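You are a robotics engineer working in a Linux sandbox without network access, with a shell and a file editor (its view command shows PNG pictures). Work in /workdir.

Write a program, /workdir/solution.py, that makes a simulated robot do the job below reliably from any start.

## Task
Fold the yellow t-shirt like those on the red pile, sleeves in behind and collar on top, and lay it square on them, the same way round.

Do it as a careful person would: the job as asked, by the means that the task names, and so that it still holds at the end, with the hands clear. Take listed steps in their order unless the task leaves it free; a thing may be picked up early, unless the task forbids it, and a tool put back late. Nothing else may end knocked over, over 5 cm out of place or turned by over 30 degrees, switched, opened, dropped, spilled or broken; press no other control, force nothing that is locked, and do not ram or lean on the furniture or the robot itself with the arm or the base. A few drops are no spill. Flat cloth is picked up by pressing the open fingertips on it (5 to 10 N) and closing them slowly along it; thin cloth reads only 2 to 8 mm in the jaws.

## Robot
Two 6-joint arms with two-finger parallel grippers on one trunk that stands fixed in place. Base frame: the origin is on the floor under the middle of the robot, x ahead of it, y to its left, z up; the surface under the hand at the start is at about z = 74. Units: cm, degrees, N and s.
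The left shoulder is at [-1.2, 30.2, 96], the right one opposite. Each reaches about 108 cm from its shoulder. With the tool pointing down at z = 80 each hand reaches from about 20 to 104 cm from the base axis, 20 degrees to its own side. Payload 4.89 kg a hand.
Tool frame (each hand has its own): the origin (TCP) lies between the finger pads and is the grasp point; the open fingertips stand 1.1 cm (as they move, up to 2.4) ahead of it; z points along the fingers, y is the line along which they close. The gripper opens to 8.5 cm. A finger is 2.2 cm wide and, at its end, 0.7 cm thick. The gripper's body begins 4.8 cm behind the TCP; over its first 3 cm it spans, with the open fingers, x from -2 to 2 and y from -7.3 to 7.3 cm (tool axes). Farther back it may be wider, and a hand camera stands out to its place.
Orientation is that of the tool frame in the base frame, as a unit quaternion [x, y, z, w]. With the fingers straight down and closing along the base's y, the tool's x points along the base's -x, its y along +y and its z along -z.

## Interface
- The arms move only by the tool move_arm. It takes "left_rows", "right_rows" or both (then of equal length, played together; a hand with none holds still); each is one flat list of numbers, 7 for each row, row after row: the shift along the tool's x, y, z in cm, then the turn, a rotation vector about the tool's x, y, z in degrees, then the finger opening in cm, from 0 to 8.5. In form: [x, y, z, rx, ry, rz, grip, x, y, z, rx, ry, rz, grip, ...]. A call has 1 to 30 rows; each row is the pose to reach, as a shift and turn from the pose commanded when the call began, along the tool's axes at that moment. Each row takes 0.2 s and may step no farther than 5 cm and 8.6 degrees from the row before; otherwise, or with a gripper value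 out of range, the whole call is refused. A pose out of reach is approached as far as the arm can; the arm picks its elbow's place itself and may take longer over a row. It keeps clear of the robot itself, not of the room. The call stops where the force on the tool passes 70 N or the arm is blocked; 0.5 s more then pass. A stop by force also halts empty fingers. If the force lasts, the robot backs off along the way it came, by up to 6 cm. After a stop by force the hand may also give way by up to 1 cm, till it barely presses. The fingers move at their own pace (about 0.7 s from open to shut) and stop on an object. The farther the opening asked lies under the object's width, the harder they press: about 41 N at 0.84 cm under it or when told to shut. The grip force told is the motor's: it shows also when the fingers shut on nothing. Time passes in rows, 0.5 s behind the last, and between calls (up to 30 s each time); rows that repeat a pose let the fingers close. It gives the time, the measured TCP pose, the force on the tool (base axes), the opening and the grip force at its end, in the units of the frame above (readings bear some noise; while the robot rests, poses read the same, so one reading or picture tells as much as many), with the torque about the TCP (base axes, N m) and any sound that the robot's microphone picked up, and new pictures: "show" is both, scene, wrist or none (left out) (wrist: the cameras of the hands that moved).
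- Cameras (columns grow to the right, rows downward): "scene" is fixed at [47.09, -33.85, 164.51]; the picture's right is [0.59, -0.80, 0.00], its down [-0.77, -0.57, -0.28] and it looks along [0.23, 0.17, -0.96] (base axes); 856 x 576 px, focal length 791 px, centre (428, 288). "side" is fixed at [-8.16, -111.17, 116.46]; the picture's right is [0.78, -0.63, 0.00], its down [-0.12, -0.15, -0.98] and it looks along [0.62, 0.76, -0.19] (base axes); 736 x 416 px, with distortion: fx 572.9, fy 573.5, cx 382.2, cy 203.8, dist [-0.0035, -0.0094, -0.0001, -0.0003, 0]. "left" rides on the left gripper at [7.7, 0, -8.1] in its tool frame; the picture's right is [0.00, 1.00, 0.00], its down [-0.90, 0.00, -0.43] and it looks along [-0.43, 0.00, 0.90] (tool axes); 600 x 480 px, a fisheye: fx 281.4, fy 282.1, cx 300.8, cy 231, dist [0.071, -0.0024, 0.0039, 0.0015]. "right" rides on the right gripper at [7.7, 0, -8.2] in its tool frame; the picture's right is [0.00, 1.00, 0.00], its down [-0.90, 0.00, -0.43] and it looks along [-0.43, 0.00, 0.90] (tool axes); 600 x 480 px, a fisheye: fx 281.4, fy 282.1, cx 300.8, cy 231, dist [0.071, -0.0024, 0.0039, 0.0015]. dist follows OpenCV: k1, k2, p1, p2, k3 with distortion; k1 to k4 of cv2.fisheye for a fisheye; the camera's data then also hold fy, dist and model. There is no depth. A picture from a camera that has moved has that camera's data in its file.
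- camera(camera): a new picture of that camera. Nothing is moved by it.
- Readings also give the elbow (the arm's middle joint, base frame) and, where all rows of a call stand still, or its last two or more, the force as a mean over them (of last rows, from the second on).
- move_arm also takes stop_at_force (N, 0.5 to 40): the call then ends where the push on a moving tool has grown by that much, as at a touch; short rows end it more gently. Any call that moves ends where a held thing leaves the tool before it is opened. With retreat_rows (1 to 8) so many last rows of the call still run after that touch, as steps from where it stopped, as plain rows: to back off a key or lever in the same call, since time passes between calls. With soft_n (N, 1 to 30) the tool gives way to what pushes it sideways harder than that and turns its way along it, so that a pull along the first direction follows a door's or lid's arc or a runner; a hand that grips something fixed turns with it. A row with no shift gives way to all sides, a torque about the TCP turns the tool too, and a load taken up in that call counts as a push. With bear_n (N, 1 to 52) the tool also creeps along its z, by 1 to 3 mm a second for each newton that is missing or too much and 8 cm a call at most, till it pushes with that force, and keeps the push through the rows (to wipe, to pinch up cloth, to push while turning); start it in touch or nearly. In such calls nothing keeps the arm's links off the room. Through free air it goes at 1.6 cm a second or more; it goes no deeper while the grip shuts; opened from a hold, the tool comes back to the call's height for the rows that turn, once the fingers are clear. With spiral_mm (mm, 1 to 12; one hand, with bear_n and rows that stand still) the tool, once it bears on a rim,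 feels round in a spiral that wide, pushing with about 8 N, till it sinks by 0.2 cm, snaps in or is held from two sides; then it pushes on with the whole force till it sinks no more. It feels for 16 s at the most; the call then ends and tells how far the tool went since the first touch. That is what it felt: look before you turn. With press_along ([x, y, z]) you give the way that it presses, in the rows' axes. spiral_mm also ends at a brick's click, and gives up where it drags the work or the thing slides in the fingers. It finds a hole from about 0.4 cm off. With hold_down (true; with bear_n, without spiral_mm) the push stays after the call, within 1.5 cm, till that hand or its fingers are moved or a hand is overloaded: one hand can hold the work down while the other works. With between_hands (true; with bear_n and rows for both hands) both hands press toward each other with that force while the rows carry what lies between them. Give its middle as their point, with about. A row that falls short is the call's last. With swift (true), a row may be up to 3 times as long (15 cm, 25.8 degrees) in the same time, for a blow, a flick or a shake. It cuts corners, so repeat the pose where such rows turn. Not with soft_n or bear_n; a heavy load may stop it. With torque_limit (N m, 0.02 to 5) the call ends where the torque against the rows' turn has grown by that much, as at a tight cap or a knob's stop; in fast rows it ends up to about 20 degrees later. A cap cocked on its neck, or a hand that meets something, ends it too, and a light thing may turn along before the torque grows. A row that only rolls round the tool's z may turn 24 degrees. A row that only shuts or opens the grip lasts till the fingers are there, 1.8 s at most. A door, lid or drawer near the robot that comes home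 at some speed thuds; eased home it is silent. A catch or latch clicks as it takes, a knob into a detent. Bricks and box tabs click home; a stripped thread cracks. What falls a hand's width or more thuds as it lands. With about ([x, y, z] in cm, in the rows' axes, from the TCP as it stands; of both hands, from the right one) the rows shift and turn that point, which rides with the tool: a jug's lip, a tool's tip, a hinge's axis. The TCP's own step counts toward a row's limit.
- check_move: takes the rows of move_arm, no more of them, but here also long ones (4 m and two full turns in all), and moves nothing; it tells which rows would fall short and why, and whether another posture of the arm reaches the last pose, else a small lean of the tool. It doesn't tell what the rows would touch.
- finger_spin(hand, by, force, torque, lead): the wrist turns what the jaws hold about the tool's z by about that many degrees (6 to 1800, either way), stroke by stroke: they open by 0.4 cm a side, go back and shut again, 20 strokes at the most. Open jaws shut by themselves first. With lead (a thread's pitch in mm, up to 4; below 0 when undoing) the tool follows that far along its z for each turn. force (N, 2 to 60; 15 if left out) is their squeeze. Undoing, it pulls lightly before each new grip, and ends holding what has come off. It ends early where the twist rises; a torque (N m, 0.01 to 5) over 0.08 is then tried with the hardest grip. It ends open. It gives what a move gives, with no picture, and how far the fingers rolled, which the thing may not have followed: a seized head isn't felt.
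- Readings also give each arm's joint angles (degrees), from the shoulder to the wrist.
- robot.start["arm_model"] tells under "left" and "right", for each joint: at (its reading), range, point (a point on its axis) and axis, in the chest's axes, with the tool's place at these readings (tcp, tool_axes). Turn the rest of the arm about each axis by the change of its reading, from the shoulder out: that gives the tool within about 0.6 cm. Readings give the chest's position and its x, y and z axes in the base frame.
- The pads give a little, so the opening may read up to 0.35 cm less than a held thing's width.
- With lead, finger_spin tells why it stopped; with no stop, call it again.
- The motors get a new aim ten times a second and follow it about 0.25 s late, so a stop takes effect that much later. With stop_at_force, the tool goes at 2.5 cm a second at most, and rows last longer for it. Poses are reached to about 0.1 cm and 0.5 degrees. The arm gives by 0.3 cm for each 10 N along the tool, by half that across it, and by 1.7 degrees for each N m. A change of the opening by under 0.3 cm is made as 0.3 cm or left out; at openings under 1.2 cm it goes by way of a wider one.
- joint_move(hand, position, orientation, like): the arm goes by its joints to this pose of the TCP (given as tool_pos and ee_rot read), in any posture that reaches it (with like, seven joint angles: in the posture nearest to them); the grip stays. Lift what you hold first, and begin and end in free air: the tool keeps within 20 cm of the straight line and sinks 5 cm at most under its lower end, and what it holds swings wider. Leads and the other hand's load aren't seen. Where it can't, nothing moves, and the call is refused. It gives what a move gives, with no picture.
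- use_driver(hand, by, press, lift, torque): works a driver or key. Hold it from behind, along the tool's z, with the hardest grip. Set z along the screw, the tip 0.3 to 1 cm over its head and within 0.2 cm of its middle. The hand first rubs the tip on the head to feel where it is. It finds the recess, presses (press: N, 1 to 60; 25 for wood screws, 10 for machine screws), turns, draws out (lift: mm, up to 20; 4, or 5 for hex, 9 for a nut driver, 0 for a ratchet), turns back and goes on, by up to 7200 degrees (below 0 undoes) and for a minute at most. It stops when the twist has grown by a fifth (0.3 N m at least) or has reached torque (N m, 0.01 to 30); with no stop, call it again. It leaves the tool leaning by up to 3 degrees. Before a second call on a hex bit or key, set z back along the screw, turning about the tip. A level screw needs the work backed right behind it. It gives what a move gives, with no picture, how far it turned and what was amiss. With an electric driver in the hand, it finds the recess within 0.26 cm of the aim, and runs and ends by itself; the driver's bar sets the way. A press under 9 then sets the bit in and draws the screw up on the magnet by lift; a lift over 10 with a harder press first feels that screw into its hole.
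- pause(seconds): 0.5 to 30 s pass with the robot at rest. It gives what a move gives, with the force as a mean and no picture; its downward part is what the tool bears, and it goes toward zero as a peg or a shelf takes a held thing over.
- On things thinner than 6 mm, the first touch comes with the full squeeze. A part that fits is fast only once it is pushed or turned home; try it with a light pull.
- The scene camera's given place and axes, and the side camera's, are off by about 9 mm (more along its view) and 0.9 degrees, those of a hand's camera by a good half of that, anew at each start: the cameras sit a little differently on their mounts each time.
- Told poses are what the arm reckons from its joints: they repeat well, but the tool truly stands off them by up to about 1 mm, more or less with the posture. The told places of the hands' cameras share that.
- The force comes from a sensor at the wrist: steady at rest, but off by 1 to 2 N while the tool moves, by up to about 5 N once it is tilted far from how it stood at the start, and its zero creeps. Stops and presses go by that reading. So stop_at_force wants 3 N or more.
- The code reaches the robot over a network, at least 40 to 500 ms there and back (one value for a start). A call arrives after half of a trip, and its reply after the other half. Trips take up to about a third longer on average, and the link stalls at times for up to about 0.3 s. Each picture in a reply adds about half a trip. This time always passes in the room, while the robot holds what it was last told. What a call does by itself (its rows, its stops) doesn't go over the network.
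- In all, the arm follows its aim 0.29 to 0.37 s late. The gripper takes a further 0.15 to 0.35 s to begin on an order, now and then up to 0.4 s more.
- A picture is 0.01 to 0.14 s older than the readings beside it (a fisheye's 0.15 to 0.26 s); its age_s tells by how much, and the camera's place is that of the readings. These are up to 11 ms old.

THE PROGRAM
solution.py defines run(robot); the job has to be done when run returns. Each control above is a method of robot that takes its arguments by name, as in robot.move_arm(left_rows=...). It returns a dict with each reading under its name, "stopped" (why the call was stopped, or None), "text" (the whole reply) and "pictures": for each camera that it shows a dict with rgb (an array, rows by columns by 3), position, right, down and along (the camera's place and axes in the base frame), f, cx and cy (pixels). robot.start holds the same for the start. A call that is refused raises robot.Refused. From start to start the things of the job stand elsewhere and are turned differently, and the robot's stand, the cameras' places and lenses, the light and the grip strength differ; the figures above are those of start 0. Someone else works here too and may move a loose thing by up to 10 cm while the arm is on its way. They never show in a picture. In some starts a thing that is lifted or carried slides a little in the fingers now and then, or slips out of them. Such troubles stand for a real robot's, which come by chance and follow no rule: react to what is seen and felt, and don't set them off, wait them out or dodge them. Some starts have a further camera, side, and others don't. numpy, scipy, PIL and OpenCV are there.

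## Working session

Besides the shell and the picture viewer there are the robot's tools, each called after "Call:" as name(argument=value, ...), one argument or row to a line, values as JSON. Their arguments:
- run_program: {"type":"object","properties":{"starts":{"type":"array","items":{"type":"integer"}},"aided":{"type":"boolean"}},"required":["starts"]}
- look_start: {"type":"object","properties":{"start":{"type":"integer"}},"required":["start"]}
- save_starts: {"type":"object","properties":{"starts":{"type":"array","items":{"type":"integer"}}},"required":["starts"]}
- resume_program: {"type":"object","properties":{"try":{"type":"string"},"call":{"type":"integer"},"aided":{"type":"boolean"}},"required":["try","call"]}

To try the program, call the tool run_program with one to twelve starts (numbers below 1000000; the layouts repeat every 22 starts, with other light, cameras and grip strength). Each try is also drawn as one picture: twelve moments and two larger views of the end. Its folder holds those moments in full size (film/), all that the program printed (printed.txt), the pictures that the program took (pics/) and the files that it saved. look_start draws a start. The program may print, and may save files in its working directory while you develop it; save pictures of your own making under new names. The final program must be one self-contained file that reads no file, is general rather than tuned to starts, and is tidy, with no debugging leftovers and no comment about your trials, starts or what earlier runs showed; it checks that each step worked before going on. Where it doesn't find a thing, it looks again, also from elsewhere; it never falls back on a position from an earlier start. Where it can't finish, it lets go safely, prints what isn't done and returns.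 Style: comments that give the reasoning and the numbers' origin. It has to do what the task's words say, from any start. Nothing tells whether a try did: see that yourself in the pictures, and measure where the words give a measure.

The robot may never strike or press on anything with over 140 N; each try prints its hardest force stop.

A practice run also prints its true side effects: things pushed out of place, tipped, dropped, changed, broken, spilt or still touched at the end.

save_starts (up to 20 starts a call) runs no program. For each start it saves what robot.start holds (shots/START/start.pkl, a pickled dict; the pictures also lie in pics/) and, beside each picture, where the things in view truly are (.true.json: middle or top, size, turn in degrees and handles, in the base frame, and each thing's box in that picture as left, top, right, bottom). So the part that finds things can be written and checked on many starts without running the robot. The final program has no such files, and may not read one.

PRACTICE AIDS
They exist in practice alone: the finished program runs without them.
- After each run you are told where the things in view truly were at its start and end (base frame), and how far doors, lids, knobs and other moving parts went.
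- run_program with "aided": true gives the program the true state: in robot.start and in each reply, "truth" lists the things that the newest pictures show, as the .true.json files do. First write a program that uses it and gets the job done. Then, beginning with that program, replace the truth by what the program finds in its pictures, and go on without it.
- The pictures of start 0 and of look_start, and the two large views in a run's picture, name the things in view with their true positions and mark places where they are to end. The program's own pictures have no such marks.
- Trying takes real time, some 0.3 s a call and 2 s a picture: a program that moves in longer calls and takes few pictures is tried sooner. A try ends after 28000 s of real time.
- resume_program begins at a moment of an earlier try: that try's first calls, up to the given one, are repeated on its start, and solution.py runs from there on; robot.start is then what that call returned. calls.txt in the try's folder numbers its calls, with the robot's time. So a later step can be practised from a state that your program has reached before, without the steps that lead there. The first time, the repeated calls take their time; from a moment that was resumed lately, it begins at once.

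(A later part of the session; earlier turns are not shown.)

View /workdir/v/a.png

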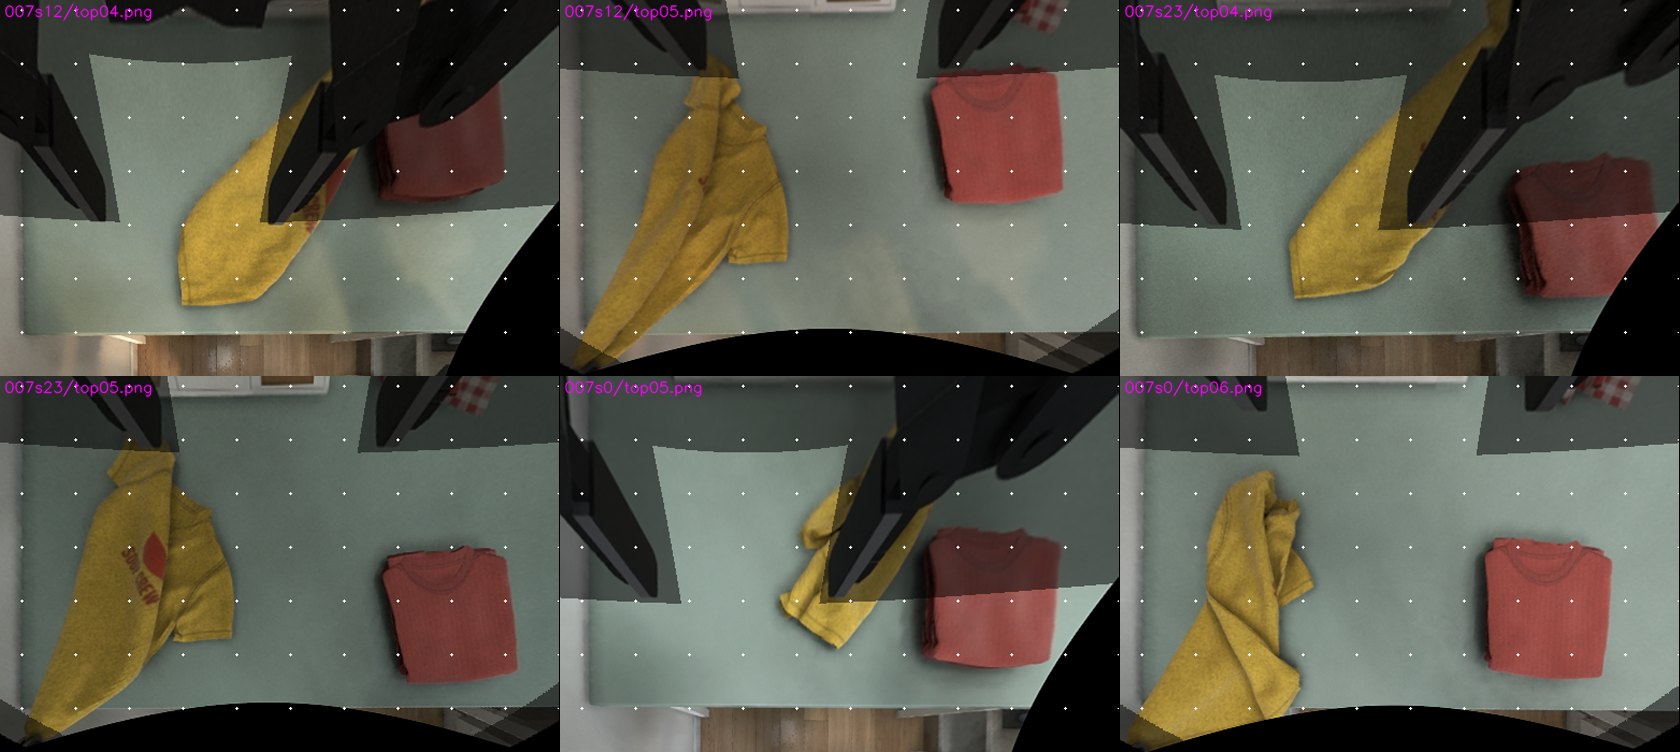

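```bash
cd /workdir; ls; ls src runs; wc -l src/*.py; cat src/a_base.py
```

```text
__pycache__
dev.py
devhooks.py
exp.py
exp_survey.py
fake.py
fv.py
kin.py
lib.py
mk.sh
mont.py
pics
runs
rv.py
shots
solution.py
src
start0
t1.py
t10.py
t2.py
t3.py
t4.py
t5.py
t6.py
t7.py
t8.py
t9.py
v
xlib.py
runs:
003_start0
004_start0
004_start22
004_start44
005_start0
005_start1
005_start12
005_start13
005_start17
005_start21
005_start22
005_start3
005_start4
005_start6
005_start7
005_start8
006_start0
006_start1
006_start10
006_start11
006_start2
006_start3
006_start4
006_start5
006_start6
006_start7
006_start8
006_start9
007_start0
007_start12
007_start23
008_start12
009_start12
010_start12
011_start12
012_start12
013_start12
014_start12
015_start12
016_start12
017_start12
018_start12
019_start12

src:
a_base.py
b_table.py
c_tips.py
d_hands.py
e_spread.py
  376 src/a_base.py
   33 src/b_table.py
   87 src/c_tips.py
  132 src/d_hands.py
  195 src/e_spread.py
  823 total
import math

import cv2
import numpy as np
from scipy import ndimage
from scipy.spatial.transform import Rotation

UP = np.array([0.0, 0.0, 1.0])
OPEN = 8.5          # the gripper's widest opening
TIP = 2.4           # shut fingertips stand this far ahead of the TCP
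FINGER = 1.1        # half a finger's width
ROW_S = 0.2         # a row's duration


class Trouble(Exception):
    """A step did not work; the message says which."""


def unit(x):
    x = np.asarray(x, float)
    return x / max(np.linalg.norm(x), 1e-9)


def norm(x):
    return float(np.linalg.norm(x))


def heading(degrees):
    a = math.radians(degrees)
    return np.array([math.cos(a), math.sin(a)])


def angle_of(d):
    return math.degrees(math.atan2(d[1], d[0]))


def left_of(d):
    return np.array([-d[1], d[0]])


def at(xy, z):
    return np.array([xy[0], xy[1], z], float)


def leaning(tilt, toward):
    """The fingers' direction when they lean from straight down toward a heading."""
    t = math.radians(tilt)
    return at(unit(toward[:2]) * math.sin(t), -math.cos(t))


def through(*steps):
    """Steps, each a pose for every hand, regrouped as a path for every hand."""
    return {hand: [step[hand] for step in steps] for hand in steps[0]}


# ---------------------------------------------------------------- arms

class Arm:
    """One arm's geometry, in the working frame.

    A pose is 7 numbers: the TCP, the fingers' direction, and the roll of the
    last joint. Interpolating these never winds that joint past its stop.
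    """

    ROLL_LIMIT = 168.0   # the joint stops at 175

    def __init__(self, name, model, chest, chest_axes):
        self.name = name
        point = np.array(model["point"]) @ chest_axes + chest
        axis = np.array(model["axis"]) @ chest_axes
        tcp = np.array(model["tcp"]) @ chest_axes + chest
        side = unit(axis[1])

        def in_plane(d):
            return norm(d - side * (d @ side))

        self.foot = self.base = point[0]
        self.upper = in_plane(point[3] - point[1])
        self.fore = in_plane(point[4] - point[3])
        self.hand = abs((point[5] - tcp) @ unit(axis[6]))
        wrist = tcp + unit(point[6] - tcp) * self.hand
        self.link = in_plane(wrist - point[4])
        self.offset = float((wrist - point[0]) @ side)

    def chain(self, p, fingers):
        """The last link's direction, the forearm's end, and its distance from the shoulder."""
        wrist = p - fingers * self.hand
        d = wrist - self.base
        r = max(norm(d[:2]), abs(self.offset) + 1)
        ahead = heading(angle_of(d) - math.degrees(math.asin(self.offset / r)))
        side = at(left_of(ahead), 0)
        link = unit(np.cross(fingers, side))
        end = wrist - link * self.link - side * self.offset
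        return link, end, norm(end - self.base)

    def spare(self, p, fingers):
        """How much farther the arm could stretch."""
        return self.upper + self.fore - self.chain(p, fingers)[2]

    def axes(self, pose):
        z = unit(pose[3:6])
        link = self.chain(pose[:3], z)[0]
        r = math.radians(pose[6])
        x = -(link * math.cos(r) + np.cross(link, z) * math.sin(r))
        return np.column_stack([x, np.cross(z, x), z])

    def roll(self, p, fingers, front):
        """The roll that turns the hand's front (the side away from its camera) toward `front`."""
        link = self.chain(p, fingers)[0]
        return math.degrees(math.atan2(front @ np.cross(link, fingers), front @ link))

    def pose(self, p, fingers=-UP, front=None, near=None):
        """With `near`, the fingers may swap places: the roll nearest to it is taken."""
        p, fingers = np.asarray(p, float), unit(fingers)
        roll = 0.0 if front is None else self.roll(p, fingers, np.resize(np.r_[front, 0.0], 3))
        if near is not None:
            roll += 180 * round((near - roll) / 180)
            if abs(roll) > self.ROLL_LIMIT:
                roll -= math.copysign(180, roll)
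        return np.r_[p, fingers, np.clip(roll, -self.ROLL_LIMIT, self.ROLL_LIMIT)]

    def within_reach(self, pose):
        """The pose, leaned about its fingertips as far as the arm needs to reach it."""
        tips, fingers = pose[:3] + TIP * unit(pose[3:6]), unit(pose[3:6])
        away = at(unit((tips - self.base)[:2]), 0)
        for _ in range(40):
            if self.spare(tips - TIP * fingers, fingers) > 1.0:
                break
            fingers = unit(fingers + 0.015 * away)
        return np.r_[tips - TIP * fingers, fingers, pose[6]]


class Rig:
    """The robot, seen from a working frame that is later laid on the table's corner."""

    def __init__(self, robot):
        self.robot = robot
        self.now = robot.start
        chest, axes = np.array(self.now["chest position"]), np.array(self.now["chest axes"])
        self.arms = {h: Arm(h, robot.start["arm_model"][h], chest, axes) for h in ("left", "right")}
        self.left, self.right = self.arms["left"], self.arms["right"]
        self.grip = {h: OPEN if self.width(h) > 1.5 else 0.0 for h in self.arms}
        self.set_frame(np.zeros(3), np.eye(3))

    def set_frame(self, origin, axes):
        self.origin, self.frame = origin, axes
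        for arm in self.arms.values():
            arm.base = (arm.foot - origin) @ axes

    def width(self, hand):
        return self.now[hand + "_grip_width"]

    def force(self, hand):
        return np.array(self.now[hand + "_ft_force"]) @ self.frame

    def tcp(self, hand):
        return (np.array(self.now[hand + "_tool_pos"]) - self.origin) @ self.frame

    def axes(self, hand):
        return self.frame.T @ Rotation.from_quat(self.now[hand + "_ee_rot"]).as_matrix()

    def pose(self, hand):
        p, axes = self.tcp(hand), self.axes(hand)
        return np.r_[p, axes[:, 2], self.arms[hand].roll(p, axes[:, 2], -axes[:, 0])]

    def picture(self, hand, fresh=False):
        reply = self.now
        if fresh or hand not in (reply.get("pictures") or {}):
            reply = self.robot.camera(camera=hand)
        return Picture(reply["pictures"][hand], self.origin, self.frame)

    def plan(self):
        return Plan(self)


class Plan:
    """A sequence of moves, sent in as few calls as possible."""

    def __init__(self, rig):
        self.rig = rig
        self.state = {h: np.r_[rig.pose(h), rig.grip[h]] for h in rig.arms}
        self.legs = []
        self.used = set()

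    def pose(self, hand):
        return self.state[hand][:7].copy()

    def go(self, left=None, right=None, speed=22.0, ease=1, grip=None):
        """Pass through the poses, both hands in step.

        `ease` averages the path over so many rows. That rounds its corners, and
        over 6 rows (a hanging shirt's period of 1.3 s) it leaves no swing.
        """
        ways = {h: np.atleast_2d(w) for h, w in (("left", left), ("right", right)) if w is not None}
        self.used |= set(ways)
        rows = {h: [s[:7]] for h, s in self.state.items()}
        for i in range(max(len(w) for w in ways.values())):
            goals = {h: ways[h][min(i, len(ways[h]) - 1)] if h in ways else rows[h][-1] for h in rows}
            count = max(self._count(h, rows[h][-1], goals[h], speed) for h in ways)
            for h in rows:
                rows[h] += list(np.linspace(rows[h][-1], goals[h], count + 1)[1:])
        leg = {}
        for h in rows:
            path = np.array([rows[h][0]] * (ease - 1) + rows[h][1:] + [rows[h][-1]] * (ease - 1))
            path = [path[i:i + ease].mean(0) for i in range(len(path) - ease + 1)]
            if h in ways:
                path = [self.rig.arms[h].within_reach(pose) for pose in path]
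            opening = grip if grip is not None and h in ways else self.state[h][7]
            leg[h] = np.c_[path, np.full(len(path), opening)]
        return self._add(leg)

    def _count(self, hand, a, b, speed):
        """Rows needed to keep under the speed and under a row's limit of 5 cm and 8.6 degrees."""
        arm = self.rig.arms[hand]
        turns = Rotation.from_matrix([arm.axes(x) for x in np.linspace(a, b, 9)])
        turn = 8 * np.degrees((turns[:-1].inv() * turns[1:]).magnitude()).max()
        return max(1, math.ceil(norm(b[:3] - a[:3]) / min(speed * ROW_S, 4.7)), math.ceil(turn / 7.8))

    def grip(self, **openings):
        """A row that only works the fingers lasts until they are there."""
        self.used |= set(openings)
        return self._add({h: np.r_[s[:7], openings.get(h, s[7])][None] for h, s in self.state.items()})

    def wait(self, rows):
        return self._add({h: np.tile(s, (rows, 1)) for h, s in self.state.items()})

    def _add(self, leg):
        self.legs.append(leg)
        self.state = {h: leg[h][-1] for h in leg}
        return self

    def run(self, look=False, **options):
        """Returns why the robot stopped early, or None."""
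        calls = []
        for leg in self.legs:
            for i in range(0, len(leg["left"]), 30):
                part = {h: leg[h][i:i + 30] for h in leg}
                if calls and len(calls[-1]["left"]) + len(part["left"]) <= 30:
                    calls[-1] = {h: np.vstack([calls[-1][h], part[h]]) for h in part}
                else:
                    calls.append(part)
        rig = self.rig
        for call in calls:
            arguments = dict(options, **{h + "_rows": self._rows(h, call[h]) for h in self.used})
            if look and call is calls[-1]:
                arguments["show"] = "wrist"
            checked(rig.robot, arguments)  # DEV
            rig.now = rig.robot.move_arm(**arguments)
            for h in self.used:
                rig.grip[h] = float(call[h][0 if rig.now["stopped"] else -1, 7])
            if rig.now["stopped"]:
                return rig.now["stopped"]
        return None

    def _rows(self, hand, path):
        """Rows from the measured pose; a step over the limit is cut short and made up by the next."""
        p, axes = self.rig.tcp(hand), self.rig.axes(hand)
        shift, turn, rows = np.zeros(3), Rotation.identity(), []
        for pose in path:
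            step = (pose[:3] - p) @ axes - shift
            shift = shift + step * min(1.0, 4.95 / max(norm(step), 1e-9))
            goal = Rotation.from_matrix(axes.T @ self.rig.arms[hand].axes(pose))
            step = (turn.inv() * goal).as_rotvec(degrees=True)
            turn = turn * Rotation.from_rotvec(step * min(1.0, 8.3 / max(norm(step), 1e-9)), degrees=True)
            rows += [*shift, *turn.as_rotvec(degrees=True), pose[7]]
        return [round(float(x), 3) for x in rows]


# ---------------------------------------------------------------- pictures

class Picture:
    """A hand camera's picture, with the camera's place in the working frame."""

    def __init__(self, data, origin, frame):
        self.rgb = np.ascontiguousarray(data["rgb"], np.uint8)
        self.place = (np.array(data["position"]) - origin) @ frame
        self.axes = frame.T @ np.column_stack([data["right"], data["down"], data["along"]])
        self.focal = np.array([data["f"], data.get("fy", data["f"])])
        self.centre = np.array([data["cx"], data["cy"]])
        self.theta = np.linspace(0, 1.5, 301)
        self.radius = self.theta * np.polyval([*np.array(data["dist"])[::-1], 1], self.theta ** 2)

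    def pixels(self, points):
        d = (points - self.place) @ self.axes
        r = np.hypot(d[..., 0], d[..., 1]) + 1e-9
        scale = np.interp(np.arctan2(r, d[..., 2]), self.theta, self.radius) / r
        return d[..., :2] * scale[..., None] * self.focal + self.centre

    def rays(self, pixels):
        d = (np.asarray(pixels, float) - self.centre) / self.focal
        r = np.hypot(d[..., 0], d[..., 1]) + 1e-9
        theta = np.interp(r, self.radius, self.theta)
        return np.concatenate([d * (np.sin(theta) / r)[..., None], np.cos(theta)[..., None]], -1) @ self.axes.T

    def clear(self):
        """Pixels inside the lens's circle that the open fingers don't cover."""
        rows, cols = np.indices(self.rgb.shape[:2])
        x, y = (cols - self.centre[0]) / self.focal[0], (rows - self.centre[1]) / self.focal[1]
        # The open fingertips show 0.2 to 0.3 rad under the centre and 0.37 rad to each side.
        return (np.hypot(x, y) < 1.15) & ((y < 0.16) | ((abs(x) < 0.3) & (y < 0.55)))


def disc(radius):
    size = 2 * int(round(radius)) + 1
    return cv2.getStructuringElement(cv2.MORPH_ELLIPSE, (size, size))


def opened(mask, radius):
    return cv2.morphologyEx(mask.astype(np.uint8), cv2.MORPH_OPEN, disc(radius)) > 0


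def closed(mask, radius):
    return cv2.morphologyEx(mask.astype(np.uint8), cv2.MORPH_CLOSE, disc(radius)) > 0


def largest(mask):
    labels, count = ndimage.label(mask)
    if count == 0:
        return mask
    return labels == 1 + np.argmax(np.bincount(labels.ravel())[1:])


class TopView:
    """A picture redrawn as seen from straight above, true to scale at one height.

    Colours are told by log(red/green) and log(blue/green), less the table's,
    which takes out shade and the camera's cast. The shirt then reads
    (0.3, -0.8), the pile (0.8, 0), wood (0.3, -0.2) and the wall (0.1, 0.05).
    """

    def __init__(self, picture, low, high, z=0.0, scale=5.0):
        self.picture, self.low, self.z, self.scale = picture, np.array(low, float), z, scale
        cols, rows = np.ceil((np.array(high) - self.low) * scale).astype(int)
        self.grid = self.points(np.stack(np.meshgrid(np.arange(cols), np.arange(rows)), -1))
        source = picture.pixels(np.dstack([self.grid, np.full((rows, cols), z)])).astype(np.float32)
        self.rgb = cv2.remap(picture.rgb, source, None, cv2.INTER_CUBIC)
        self.seen = cv2.remap(picture.clear().astype(np.uint8), source, None, cv2.INTER_NEAREST) > 0
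        r, g, b = cv2.split(np.log(cv2.GaussianBlur(self.rgb.astype(np.float32), (0, 0), 0.8) + 2))
        self.redness, self.blueness = r - g, b - g
        coloured = opened(self.seen & ((self.redness > 0.5) | (self.blueness < -0.65)), scale / 2)
        table = self.seen & (self.redness < 0.1) & (self.blueness > -0.35)
        table &= ndimage.distance_transform_edt(~coloured) < 10 * scale
        if table.any():
            self.redness -= np.median(self.redness[table])
            self.blueness -= np.median(self.blueness[table])

    def points(self, cells):
        return self.low + np.asarray(cells, float) / self.scale

    def cells(self, points):
        return (np.asarray(points, float) - self.low) * self.scale

    def sample(self, image, points):
        cells = self.cells(points)
        return ndimage.map_coordinates(np.asarray(image, np.float32), [cells[..., 1], cells[..., 0]], order=1)

    def area(self, mask):
        return mask.sum() / self.scale ** 2

    def outline(self, mask):
        contours = cv2.findContours(mask.astype(np.uint8), cv2.RETR_EXTERNAL, cv2.CHAIN_APPROX_NONE)[0]
        return self.points(max(contours, key=len)[:, 0]) if contours else np.zeros((0, 2))

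    def yellow(self):
        return self.seen & (self.blueness < -0.42) & (self.redness < 0.62)

    def red(self):
        return self.seen & (self.redness > 0.45) & (self.blueness > -0.3)

    def shirt(self):
        """The shirt, with its print."""
        return ndimage.binary_fill_holes(largest(opened(self.yellow(), 1)))

    def pile(self):
        """The largest patch of plain red; a checked pattern doesn't outlast the opening."""
        return largest(opened(self.red(), 1.5 * self.scale))
```

```bash
cd /workdir; cat src/b_table.py src/c_tips.py
```

```text
def find_table(picture, height):
    """The table's corner next to the shirt, and the direction along its near edge (base frame).

    The top is greener than the floor and the wall; both edges are found as
    the straight lines over which that steps up most.
    """
    view = TopView(picture, picture.place[:2] - 90, picture.place[:2] + 90, height, 2.0)
    shirt = view.shirt()
    if view.area(shirt) < 60:
        return None
    middle = view.grid[shirt].mean(0)
    plain = view.seen & ~ndimage.binary_dilation(shirt | view.pile(), iterations=3)
    green = np.clip(-0.75 * view.redness - 0.25 * view.blueness, -0.12, 0.02)
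    offsets = np.arange(-55, 0, 0.5)

    def edge(inward, span):
        points = middle + offsets[:, None, None] * inward + span[None, :, None] * left_of(inward)
        values, valid = view.sample(green, points), view.sample(plain, points) > 0.99
        steps = np.where(valid[6:] & valid[:-6], values[6:] - values[:-6], 0).mean(1)
        steps = ndimage.gaussian_filter1d(steps, 2)
        return steps.max(), offsets[3 + steps.argmax()]

    ahead = angle_of(middle)
    _, angle = max((edge(heading(a), np.arange(-70, 15))[0], a) for a in ahead + np.arange(-60, 30, 1.0))
    inward = heading(angle)
    along = -left_of(inward)
    near_step, near = edge(inward, np.arange(-40, 15))
    end_step, end = edge(along, np.arange(near + 3, near + 45))
    if min(near_step, end_step) < 0.012:
        return None
    return middle + near * inward + end * along, along


def resample(outline, step=0.25):
    """A closed outline as evenly spaced, lightly smoothed points, anticlockwise."""
    if cv2.contourArea(outline.astype(np.float32), True) < 0:
        outline = outline[::-1]
    ring = ndimage.gaussian_filter1d(outline, 1.0, axis=0, mode="wrap")
    ring = np.vstack([ring, ring[:1]])
    run = np.r_[0, np.cumsum(np.linalg.norm(np.diff(ring, axis=0), axis=1))]
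    marks = np.arange(0, run[-1], step)
    return np.column_stack([np.interp(marks, run, ring[:, k]) for k in (0, 1)])


class Tip:
    """A corner of the outline: its place, the way it points, and how far it turns (degrees)."""

    def __init__(self, place, out, turn):
        self.place, self.out, self.turn = place, out, turn


def find_tips(outline, span=3.0, least=50):
    ring = resample(outline)
    count = int(span / 0.25)
    before, after = ring - np.roll(ring, count, 0), np.roll(ring, -count, 0) - ring
    turn = np.degrees(np.arctan2(before[:, 0] * after[:, 1] - before[:, 1] * after[:, 0], (before * after).sum(1)))
    peaks = (turn == ndimage.maximum_filter1d(turn, 2 * count + 1, mode="wrap")) & (turn > least)
    return [Tip(ring[i], unit(unit(before[i]) - unit(after[i])), turn[i]) for i in np.flatnonzero(peaks)]


def triangulate(first, second, point):
    """The height of what the first picture shows at a point of the table: where both pictures agree."""
    patch = np.dstack([*np.meshgrid(*[np.arange(-1.6, 1.7, 0.1)] * 2), np.zeros((33, 33))])
    images = [cv2.GaussianBlur(p.rgb.astype(np.float32), (0, 0), 1.0) for p in (first, second)]
    best = (np.inf, None)
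    for z in np.arange(-0.5, 9.0, 0.2):
        centre = at(point, 0) + (first.place - at(point, 0)) * z / first.place[2]
        a, b = (cv2.remap(image, p.pixels(centre + patch).astype(np.float32), None, cv2.INTER_LINEAR)
                for image, p in zip(images, (first, second)))
        cost = (a - b).var((0, 1)).sum()
        if cost < best[0]:
            best = (cost, centre)
    return best[1]


class Box:
    """A rectangle fitted to an outline's four sides; `axis` points along its length."""

    def __init__(self, outline, axis):
        ring = resample(outline)
        for _ in range(3):
            across = -left_of(axis)
            local = ring @ np.column_stack([across, axis])
            low, high = np.percentile(local, [3, 97], axis=0)
            local -= (low + high) / 2
            sides = []
            for sign in (-1, 1):
                side = local[(sign * local[:, 0] > 0) & (abs(local[:, 1]) < 0.36 * (high - low)[1])]
                sides.append(np.polyfit(side[:, 1], side[:, 0], 1))
            # The fold's edge is nearly straight; the collar's end is taken at the collar's points.
            foot = local[(local[:, 1] < 0) & (abs(local[:, 0]) < 0.36 * (high - low)[0])]
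            ends = np.median(foot[:, 1]), np.percentile(local[abs(local[:, 0]) < 0.36 * (high - low)[0], 1], 97)
            middle = (low + high) / 2 + ((sides[0][1] + sides[1][1]) / 2, sum(ends) / 2)
            self.centre = middle[0] * across + middle[1] * axis
            self.width, self.length = sides[1][1] - sides[0][1], ends[1] - ends[0]
            axis = unit(axis + across * (sides[0][0] + sides[1][0]) / 2)
        self.axis, self.ring = axis, ring

    def point(self, across, along):
        """A place in the box, given in halves of its width and length."""
        return self.centre - left_of(self.axis) * across * self.width / 2 + self.axis * along * self.length / 2

    def corners(self):
        return np.array([self.point(*c) for c in ((-1, -1), (1, -1), (1, 1), (-1, 1))])


def collar_end(view, mask):
    """The direction from a folded shirt's middle to its collar, whose seams show as fine dark lines."""
    centre, _, turn = cv2.minAreaRect(view.outline(mask).astype(np.float32))
    light = np.log(cv2.GaussianBlur(view.rgb[..., 0].astype(np.float32), (0, 0), 0.12 * view.scale) + 2)
    seams = cv2.morphologyEx(light, cv2.MORPH_BLACKHAT, disc(0.7 * view.scale))
    inner = ndimage.distance_transform_edt(mask) > 1.6 * view.scale
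    scores = []
    for way in (heading(turn + a) for a in (0, 90, 180, 270)):
        patch = inner & (np.linalg.norm(view.grid - centre - 9 * way, axis=2) < 6)
        scores.append((np.mean(seams[patch] ** 2) if patch.any() else 0.0, angle_of(way)))
    scores.sort(reverse=True)
    return heading(scores[0][1]), scores[0][0] / max(scores[1][0], 1e-9)
```

```bash
cd /workdir; cat src/d_hands.py
```

```text
# ---------------------------------------------------------------- handling cloth

class Hands:
    """Looking at the table and pinching cloth on it, in the table's frame.

    x runs along the near edge from the corner by the wall, y into the table,
    z up from its top. A hand is placed by its shut fingertips.
    """

    PRESS = 0.38      # the arm gives 0.3 cm per 10 N: about 5 N with open fingers, 12 N shut
    HOLDING = 0.12    # empty jaws read under 0.05 cm, two layers of the shirt 0.2 or more
    # Corners of the gripper's body and of its camera, in the tool's frame.
    HULL = np.array([(x, s * y, z) for s in (-1, 1) for x, y, z in
                     ((2, 7.3, -5), (-2, 7.3, -5), (-4.5, 4.5, -12), (10.5, 2.5, -8))])

    def __init__(self, robot):
        self.rig = Rig(robot)
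        self.arms = self.rig.arms

    def room(self, hand, pose, other=None):
        """What is left of the arm's reach, and of its way to the wall at the table's end."""
        arm, p, fingers = self.arms[hand], pose[:3], pose[3:6]
        room = min(arm.spare(p, fingers) - 1.5, p[0] + (self.HULL @ arm.axes(pose)[0]).min())
        if hand == "left":
            # The forearm, about 5.5 cm thick to each side, runs one wrist offset nearer the wall than the hand.
            room = min(room, (p - fingers * arm.hand)[0] - abs(arm.offset) - 5.5)
        if other is not None:
            room = min(room, norm(p - other[:3] - (fingers - other[3:6]) * arm.hand) - 17.0)
        return room

    def pose(self, hand, xy, z, front, level=False, other=None):
        """The fingertips' lowest point at (xy, z), the jaws closing across `front`.

        Where the arm needs it the hand leans away from the shoulder or toward the
        wall; with `level` only in the plane of `front`, so both fingertips touch alike.
        """
        arm, front = self.arms[hand], unit(front)
        away = np.asarray(xy) - arm.base[:2]
        turns = range(0, 91 if hand == "left" else 31, 30)
        ways = [front * np.sign(front @ away)] if level else [heading(angle_of(away) + a) for a in turns]
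        options = []
        for tilt in range(0, 70, 3):
            for toward in ways:
                fingers = leaning(tilt, toward)
                pose = arm.pose(at(xy, z + FINGER * math.sin(math.radians(tilt))) - TIP * fingers, fingers, front)
                options.append((self.room(hand, pose, other), pose))
                if options[-1][0] >= 0:
                    return pose
        return max(options, key=lambda o: o[0])[1]

    def poses(self, level=False, **spots):
        """Poses for spots (xy, z, front); the right wrist makes way for the left."""
        poses = {}
        for hand in sorted(spots):
            poses[hand] = self.pose(hand, *spots[hand], level, poses.get("left"))
        return poses

    def front_for(self, hand, xy, wish, either=True):
        """The front nearest to the wish with which the hand can pinch at xy.

        Leaning by over 36 degrees would bring the hand's camera down on the table.
        """
        def cost(front):
            pose = self.pose(hand, xy, 0, front, level=True)
            tilt = math.degrees(math.acos(min(1.0, -pose[5])))
            short = max(0.0, -self.room(hand, pose))
            off = math.degrees(math.acos(min(1.0, abs(front @ unit(wish)))))
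            return off + 0.6 * tilt + 10 * max(0.0, tilt - 36) + 100 * short + 0.05 * abs(pose[6])

        angles = np.r_[np.arange(-60, 61, 10), np.arange(120, 241, 10) if either else []]
        return min((heading(angle_of(wish) + a) for a in angles), key=cost)

    def tips(self, hand):
        return self.rig.tcp(hand) + TIP * self.rig.axes(hand)[:, 2]

    def holds(self, hand):
        return self.rig.grip[hand] == 0 and self.rig.width(hand) > self.HOLDING

    def run(self, plan, look=False, **options):
        held = [h for h in self.arms if self.holds(h)]
        stopped = plan.run(look, **options)
        note(self.rig, stopped, plan)  # DEV
        for hand in held:
            if self.rig.grip[hand] == 0 and not self.holds(hand):
                raise Trouble(f"the shirt slipped from the {hand} hand")
        if stopped and "stop_at_force" not in options:
            raise Trouble(stopped)
        if not stopped and max(norm(plan.state[h][:3] - self.rig.tcp(h)) for h in plan.used) > 2.5:
            raise Trouble("an arm fell short of its aim")
        return stopped

    def park_left(self):
        """Off the table, and farther from the wall than the forearm reaches."""
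        return self.pose("left", (38, -22), 24, heading(90))

    def overhead(self, centre=(34, 24)):
        """From 50 cm up the camera sees 60 cm between the picture's top and the fingers."""
        return self.pose("right", np.add(centre, (3, 0)), 50, heading(90))

    def view(self, hand="right", z=0.3):
        view = TopView(self.rig.picture(hand), (-4, -8), (100, 62), z)
        show(view)  # DEV
        return view

    def hover(self, hand, xy, front, z=14.0, aside=0.0):
        """A pose from which the camera looks down on xy."""
        return self.pose(hand, xy + 2.0 * front + aside * left_of(front), z, front)

    def close_tip(self, hand, tip):
        """The tip nearest to one that was seen from afar, in the hand's newest picture."""
        view = TopView(self.rig.picture(hand), tip.place - 14, tip.place + 14, 0.0, 8.0)
        show(view)  # DEV
        inside = ndimage.binary_erosion(view.seen, iterations=4)
        tips = [t for t in find_tips(view.outline(view.shirt()), least=35)
                if t.out @ tip.out > 0.4 and view.sample(inside, t.place[None])[0] > 0.9]
        if not tips:
            raise Trouble("a corner of the shirt is no longer where it was")
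        return max(tips, key=lambda t: (t.place - tip.place) @ tip.out - 0.5 * norm(t.place - tip.place))

    def pinch(self, opening=4.0, lift=2.0, **spots):
        """Press the open fingertips on the cloth and shut them along it; spots are (xy, front)."""
        def poses(z):
            return self.poses(True, **{h: (xy, z, front) for h, (xy, front) in spots.items()})

        plan = self.rig.plan().go(**poses(3.0), grip=opening).go(**poses(-self.PRESS), speed=7).wait(1)
        self.run(plan.grip(**{h: 0.0 for h in spots}))
        missed = [h for h in spots if not self.holds(h)]
        if missed:
            self.run(self.rig.plan().go(**poses(lift), speed=10))
            raise Trouble(f"the {missed[0]} hand caught no cloth")
```

```bash
cd /workdir; cat src/e_spread.py; cat devhooks.py mk.sh; cat exp.py
```

```text
class Folder(Hands):

    def survey(self):
        rig = self.rig
        self.run(rig.plan().go(right=rig.right.pose([60, -45, 130], front=heading(-45))).wait(1), look=True)
        found = find_table(rig.picture("right"), 74)
        if not found:
            raise Trouble("no table")
        corner, along = found
        rig.set_frame(at(corner, 74), np.column_stack([at(along, 0), at(left_of(along), 0), UP]))

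    def pick_corner(self, view):
        """Pinch the sharpest tip that lies flat: a raised one is a fold's end, not a corner."""
        rig = self.rig
        tips = sorted(find_tips(view.outline(view.shirt())), key=lambda t: -t.turn)[:3]
        found = []
        for tip in tips:
            front = self.front_for("right", tip.place, tip.out)
            plan = rig.plan().go(right=self.hover("right", tip.place + 3 * tip.out, front, 18, 4), left=self.park_left())
            self.run(plan.wait(2), look=True)
            first, near = rig.picture("right"), self.close_tip("right", tip)
            plan = rig.plan().go(right=self.hover("right", tip.place + 3 * tip.out, front, 18, -4))
            self.run(plan.wait(2), look=True)
            place = triangulate(first, rig.picture("right"), near.place)
            log("tip", tip.place, tip.turn, place, near.out)  # DEV
            found.append((place[2], place[:2], near.out))
            if place[2] < 1.8:
                break
        _, place, out = min(found, key=lambda f: f[0])
        front = self.front_for("right", place, out)
        self.run(rig.plan().go(right=self.pose("right", place - out, 12, front), grip=4.0))
        self.pinch(right=(place - out, front))

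    def trail(self):
        """Hang the shirt from the right hand and draw it out over the table, its lowest corner trailing."""
        rig = self.rig
        here = self.tips("right")[:2]
        way = unit([36, 44])
        start = np.array([27.0, 5.0])
        front = heading(150)
        plan = rig.plan().go(right=[self.pose("right", here, 12, -rig.axes("right")[:2, 0]),
                                    self.pose("right", (here + start) / 2 + (4, 4), 40, front),
                                    self.pose("right", start + 2 * way, 63, front)], ease=5)
        self.run(plan.wait(1))
        plan = rig.plan().go(right=[self.pose("right", start + 8 * way, 52, front),
                                    self.pose("right", start + 34 * way, 28, heading(110)),
                                    self.pose("right", start + 55 * way, 14, heading(90))],
                             left=[self.park_left(), self.pose("left", start + (4, -14), 28, heading(90)),
                                   self.pose("left", start + (4, -2), 24, heading(90))], ease=3)
        self.run(plan.wait(1), look=True)
        view = self.view("left")
        tips = find_tips(view.outline(view.shirt()), least=35)
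        if not tips:
            raise Trouble("the trailing corner wasn't seen")
        tip = min(tips, key=lambda t: t.place @ way)
        length = norm(self.tips("right") - at(tip.place, 0))
        log("trail", tip.place, tip.out, tip.turn, length)  # DEV
        return tip, length

    def third_corner(self, tip, length):
        rig = self.rig
        front = heading(np.clip(angle_of(-tip.out), 65, 115))
        self.pinch(left=(tip.place - 1.1 * tip.out, front))
        way = heading(80)
        drag = left_of(way)

        def both(x, z):
            left = np.array([x, 1.0])
            return self.pose("left", left, z, heading(90)), self.pose("right", left + (length - 1) * way, z, heading(100))

        poses = [both(34, 22), both(37, 42)]
        self.run(rig.plan().go(*zip(*poses), ease=4).wait(1))
        poses = [both(31, 32), both(16, 14)]
        self.run(rig.plan().go(*zip(*poses), ease=3).grip(right=OPEN).go(right=self.pose("right", (46, 24), 34, heading(90)), ease=2).wait(1), look=True)
        view = self.view("right")
        tips = find_tips(view.outline(view.shirt()), least=35)
        tip = min(tips, key=lambda t: t.place @ drag)
        log("third", tip.place, tip.out, tip.turn)  # DEV
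        return tip

    def side_pair(self, tip):
        rig = self.rig
        front = heading(angle_of(tip.out) + 55)
        self.run(rig.plan().go(right=self.pose("right", tip.place, 8, front), grip=4.0))
        self.pinch(right=(tip.place - 1.6 * tip.out, front))

        def both(left, right, turn=95):
            return self.pose("left", left[:2], left[2], heading(90)), self.pose("right", right[:2], right[2], heading(turn))

        poses = [both((30, 4, 26), (46, 32, 30), 60), both((48, 9, 44), (58, 42, 53))]
        self.run(rig.plan().go(*zip(*poses), ease=5).wait(1), look=True)
        poses = [both((47, 11, 31), (50, 45, 38)), both((35, 9, 14), (31, 43, 17), 100), both((24, 6, 6), (17, 38, 7), 100),
                 both((13, 4, 2.5), (6, 35, 3), 100)]
        self.run(rig.plan().go(*zip(*poses), ease=3), look=True)
        plan = rig.plan().grip(left=3.0, right=3.0).go(*both((14, 4, 10), (7, 35, 10), 100))
        self.run(plan.go(left=self.park_left(), right=self.overhead(), grip=OPEN, ease=2).wait(1), look=True)

    def landmarks(self, view):
        ring = resample(view.outline(view.shirt()))
        top = ring[:, 1].max()
        neck = ring[ring[:, 1] > top - 2.0]
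        neck = np.array([(neck[:, 0].min() + neck[:, 0].max()) / 2, top])
        upper, lower = ring[ring[:, 1] > top - 24], ring[ring[:, 1] < top - 30]
        hem = {s: lower[np.argmax(lower @ [s, -1])] for s in (-1, 1)}
        cuff = {s: upper[np.argmax(upper[:, 0] * s)] for s in (-1, 1)}
        show(view, [neck, *hem.values(), *cuff.values()])  # DEV
        log("marks", neck, hem, cuff)  # DEV
        return neck, hem, cuff

    def clear_view(self, plan):
        self.run(plan.go(left=self.park_left(), right=self.overhead(), grip=OPEN, ease=2).wait(1), look=True)
        return self.view()

    def fold_side(self, side, neck, axis, hem, cuff, half=(9.0, 11.0), opening=4.0):
        rig = self.rig
        out = -side * left_of(axis)
        spots = {"left": hem - 1.2 * out + max(1.6, 1.8 - hem[1]) * axis, "right": cuff - 1.4 * out}
        fronts = {h: self.front_for(h, spots[h], axis, either=False) for h in spots}
        self.run(rig.plan().go(**{h: self.pose(h, spots[h], 8, fronts[h], level=True) for h in spots}, grip=opening))
        self.pinch(opening, **{h: (spots[h], fronts[h]) for h in spots})
        reach = {h: (spots[h] - neck) @ out - w - opening / 4 - 0.4 for h, w in zip(spots, half)}
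        log("fold", spots, reach, fronts)  # DEV

        def place(h, a, rise=0.0):
            d = reach[h]
            z = min(0.9 * d + 0.5, 10) * math.sin(a) + 1.5 * a / math.pi + rise
            return self.pose(h, spots[h] - out * d * (1 - math.cos(a)), z, fronts[h])

        ways = {h: [place(h, a) for a in np.radians([30, 60, 90, 120, 150, 180])] for h in spots}
        self.run(rig.plan().go(**ways, speed=18, ease=2), look=True)
        return self.clear_view(rig.plan().grip(left=2.5, right=2.5).go(**{h: place(h, math.pi, 7) for h in spots}))

    def fold_half(self, neck, axis, corners, length=24.4, overhang=4.0, opening=4.0):
        rig = self.rig
        inward = {"left": -left_of(axis), "right": left_of(axis)}
        spots = {h: c + 1.8 * inward[h] + max(opening / 2 + 0.6, opening / 2 + 0.8 - c[1]) * axis for h, c in corners.items()}
        self.run(rig.plan().go(**self.poses(True, **{h: (spots[h], 8, inward[h]) for h in spots}), grip=opening))
        self.pinch(opening, **{h: (spots[h], inward[h]) for h in spots})
        radius = {h: (neck - spots[h]) @ axis - length for h in spots}
        pull = (neck - length * axis)[1] / axis[1] + overhang - 1.5

        def place(a, rise=0.0, pull=pull):
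            return self.poses(**{h: (spots[h] + axis * (radius[h] * (1 - math.cos(a)) - pull),
                                     0.85 * radius[h] * math.sin(a) + 3.0 + rise, inward[h]) for h in spots})

        self.run(rig.plan().go(**through(place(0, 1, 3), place(0, 2)), speed=18, ease=2).wait(1), look=True)
        self.run(rig.plan().go(**through(*map(place, np.radians([30, 60, 90, 120, 150, 180]))), speed=20, ease=2), look=True)
        return self.clear_view(rig.plan().grip(left=2.5, right=2.5).go(**place(math.pi, 8)))

    def find_pile(self, view):
        """The pile's top, measured from 30 cm above it."""
        centre = view.grid[view.pile()].mean(0)
        self.run(self.rig.plan().go(right=self.pose("right", centre + (0, 1), 26, heading(90)), ease=2).wait(2), look=True)
        view = TopView(self.rig.picture("right"), centre - 26, centre + 26, 3.5, 8.0)
        mask = view.pile()
        axis, sure = collar_end(view, mask)
        box = Box(view.outline(mask), axis)
        show(view, [box.centre], [box.corners()])  # DEV
        log("pile", box.centre, angle_of(box.axis), box.width, box.length, sure)  # DEV
        return box

    def clamp(self, hand, xy, z, axis, tilt, front):
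        fingers = leaning(tilt, axis)
        return self.arms[hand].pose(at(xy, z) - TIP * fingers, fingers, front)

    def carry(self, nose, axis, pile, length=24.4, top=4.1):
        rig = self.rig
        depth = -0.7 - nose[1]
        spot, side = nose + depth * axis, left_of(axis)
        away = self.pose("left", (30, -48), 34, heading(90))
        plan = rig.plan().go(right=[self.clamp("right", spot - 6 * axis, 22, axis, 30, side),
                                    self.clamp("right", spot - 9 * axis, 3, axis, 66, side)], left=away, grip=OPEN, ease=2)
        plan.go(right=self.clamp("right", spot, 0.3, axis, 66, side), speed=12).wait(1)
        self.run(plan, look=True)
        self.run(rig.plan().grip(right=0.0), look=True)
        hang = length - depth
        path = [self.clamp("right", spot + hang * (1 - math.cos(a)) * 0.8 * axis, (hang + 6) * math.sin(a), axis, t, side)
                for a, t in zip(np.radians([20, 45, 70, 90]), (60, 42, 18, 0))]
        self.run(rig.plan().go(right=path, speed=18, ease=3), look=True)
        end = pile.centre + pile.axis * (length / 2 - hang)
        front = -left_of(pile.axis)
        here = self.tips("right")[:2]
        start = end + pile.axis * (hang + 3)
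        path = [self.pose("right", (here + start) / 2, top + hang + 4, heading(90)), self.pose("right", start, top + hang + 2.5, front)]
        self.run(rig.plan().go(right=path, ease=5).wait(2), look=True)
        path = [self.clamp("right", end + pile.axis * d * (hang + 3), top + 1.5 + z * hang, pile.axis, t, front)
                for d, z, t in ((0.82, 0.84, 10), (0.55, 0.62, 28), (0.27, 0.33, 46), (0.0, 0.0, 60))]
        self.run(rig.plan().go(right=path, speed=14, ease=2), look=True)
        plan = rig.plan().grip(right=3.0).go(right=self.clamp("right", end - (depth + 2.5) * pile.axis, top + 2, pile.axis, 60, front), speed=12)
        self.run(plan.go(right=self.clamp("right", end - 6 * pile.axis, 18, pile.axis, 30, front)))
        self.run(rig.plan().go(right=self.pose("right", pile.centre + (0, 1), 26, heading(90)), grip=OPEN, ease=2).wait(2), look=True)
        view = TopView(self.rig.picture("right"), pile.centre - 26, pile.centre + 26, 6.0, 12.0)
        show(view, [], [pile.corners()])  # DEV
import os, time, re
_t0=time.time(); _log=open('log.txt','a'); _n=[0]
np.set_printoptions(precision=1,suppress=True,linewidth=200)
START=int((re.search(r'start(\d+)',os.getcwd()) or [0,0])[1])
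def log(*a): print(*a,file=_log,flush=True)
def note(rig,stopped,plan):
    o=['t%.1f rt%d rows%d'%(rig.now['time_s'],time.time()-_t0,sum(len(l['left']) for l in plan.legs))]
    for h in rig.arms:
        z=rig.axes(h)[:,2]
        o+=[h[0],rig.tcp(h)+TIP*z,'tilt%d roll%d w%.2f'%(math.degrees(math.acos(min(1,-z[2]))),rig.pose(h)[6],rig.width(h)),'F',rig.force(h)]
    log(*o,stopped or '')
    for h in plan.used:
        if norm(plan.state[h][:3]-rig.tcp(h))>1: log('   SHORT',h,plan.state[h][:3],rig.tcp(h),' | '.join(l for l in rig.now['text'].split('\n') if not re.match(r'(time_s|left_|right_|chest|truth)',l))[:400])
    extra=[l for l in rig.now['text'].split('\n') if not re.match(r'(time_s|left|right|chest|truth)',l)]
    if extra and not stopped: log('   TEXT',' | '.join(extra)[:300])
    for t in rig.now.get('truth') or []:
        if 'yellow' in t['name']: log('   truth',*((np.array(t['own_corners']+[t['neck']])-rig.origin)@rig.frame),t['lies_open'],t['top_z'])
    if len(rig.origin) and rig.origin[2]: np.savez('frame.npz',o=rig.origin,f=rig.frame)
def show(view,marks=(),lines=()):
    im=view.rgb.copy(); im[~view.seen]=im[~view.seen]//2
    for x in range(-10,110,10):
        for y in range(-10,70,10): cv2.circle(im,tuple(view.cells((x,y)).astype(int)),1,(255,255,255),-1)
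    for m in marks: cv2.circle(im,tuple(view.cells(m).astype(int)),3,(255,0,255),1)
    for l in lines: cv2.polylines(im,[view.cells(l).astype(np.int32)],True,(0,0,255),1)
    _n[0]+=1; cv2.imwrite('top%02d.png'%_n[0],im[::-1,:,::-1])

def resumed(robot,run):
    import pickle
    if 'arm_model' not in robot.start: robot.start['arm_model']=pickle.load(open('/workdir/shots/0/start.pkl','rb'))['arm_model']; log('no arm model')
    f=Folder(robot); z=np.load(f'/workdir/runs/{run}/frame.npz'); f.rig.set_frame(z['o'],z['f']); return f
RUN=int((re.search(r'/(\d+)_',os.getcwd()) or [0,0])[1])

def checked(robot,a):
    return
    r=robot.check_move(**{k:v for k,v in a.items() if k.endswith('_rows')})
    t=r['text'] if isinstance(r,dict) else str(r)
    if 'short' in t or RUN==9: log('   CHECK',t[:400].replace('\n',' | '))
cat src/*.py devhooks.py ${1:-exp.py} > solution.py; python3 -m py_compile solution.py; date
class PILE: centre=np.array([74.9,35.2]); axis=heading(95.4)
def top(f,c=PILE.centre,z=6.0,h=26):
    f.run(f.rig.plan().go(right=f.pose("right", c + (0, 1), h, heading(90)), grip=OPEN, ease=2).wait(2), look=True)
    show(TopView(f.rig.picture("right"), c - 20, c + 20, z, 14.0))
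def probe(f,robot,poses):
    rig=f.rig; p,axes=rig.tcp('right'),rig.axes('right'); rows=[]
    for q in poses: rows+=[*((q[:3]-p)@axes),*Rotation.from_matrix(axes.T@rig.right.axes(q)).as_rotvec(degrees=True),8.5]
    r=robot.check_move(right_rows=[float(x) for x in rows]); return r['text'] if isinstance(r,dict) else str(r)
def run(robot):
    f=resumed(robot,'007_start12'); rig=f.rig; P=PILE; ax=P.axis; side=-left_of(ax); depth=6.8; hang=24.3-depth
    try:
        end = P.centre + ax * (24.3 / 2 - hang)
        path = [f.clamp("right", end + ax * d * (hang + 3), 5.0 + z * hang, ax, t, side) for d, z, t in ((0.82, 0.84, 5), (0.55, 0.6, 10), (0.27, 0.3, 10), (0.0, 0.0, 10))]
        f.run(rig.plan().go(right=path, speed=14, ease=2), look=True)
        f.run(rig.plan().grip(right=5.0).go(right=[f.clamp('right',end-1*ax,8,ax,5,side),f.clamp('right',end-3*ax,11,ax,0,side),f.clamp('right',end-5*ax,15,ax,0,side)],speed=12),look=True)
        top(f)
        plan=rig.plan()
        for x in (-4,4):
            c=P.centre-9.5*ax+x*side
            plan.go(right=f.pose('right',c,10,ax)).go(right=f.pose('right',c,3.2,ax),speed=8).wait(3); f.run(plan); plan=rig.plan().go(right=f.pose('right',c,10,ax))
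        f.run(plan); top(f)
        b=rig.right.base[:2]
        for hd,off in ((100,-5),(115,-35),(100,25)):
          for r in (30,35,40,45):
            a=heading(hd+off); xy=b+r*heading(hd)
            poses=[f.clamp('right',xy,z,a,t,-left_of(a)) for z,t in [(14,0)]+[(5.6,t) for t in range(0,56,5)]]
            log(hd,off,r,np.array([rig.right.chain(q[:3],q[3:6])[2] for q in poses]),probe(f,robot,poses)[:330].replace('\n',' | '))
    except Trouble as e:
        print(e); log(e)
```

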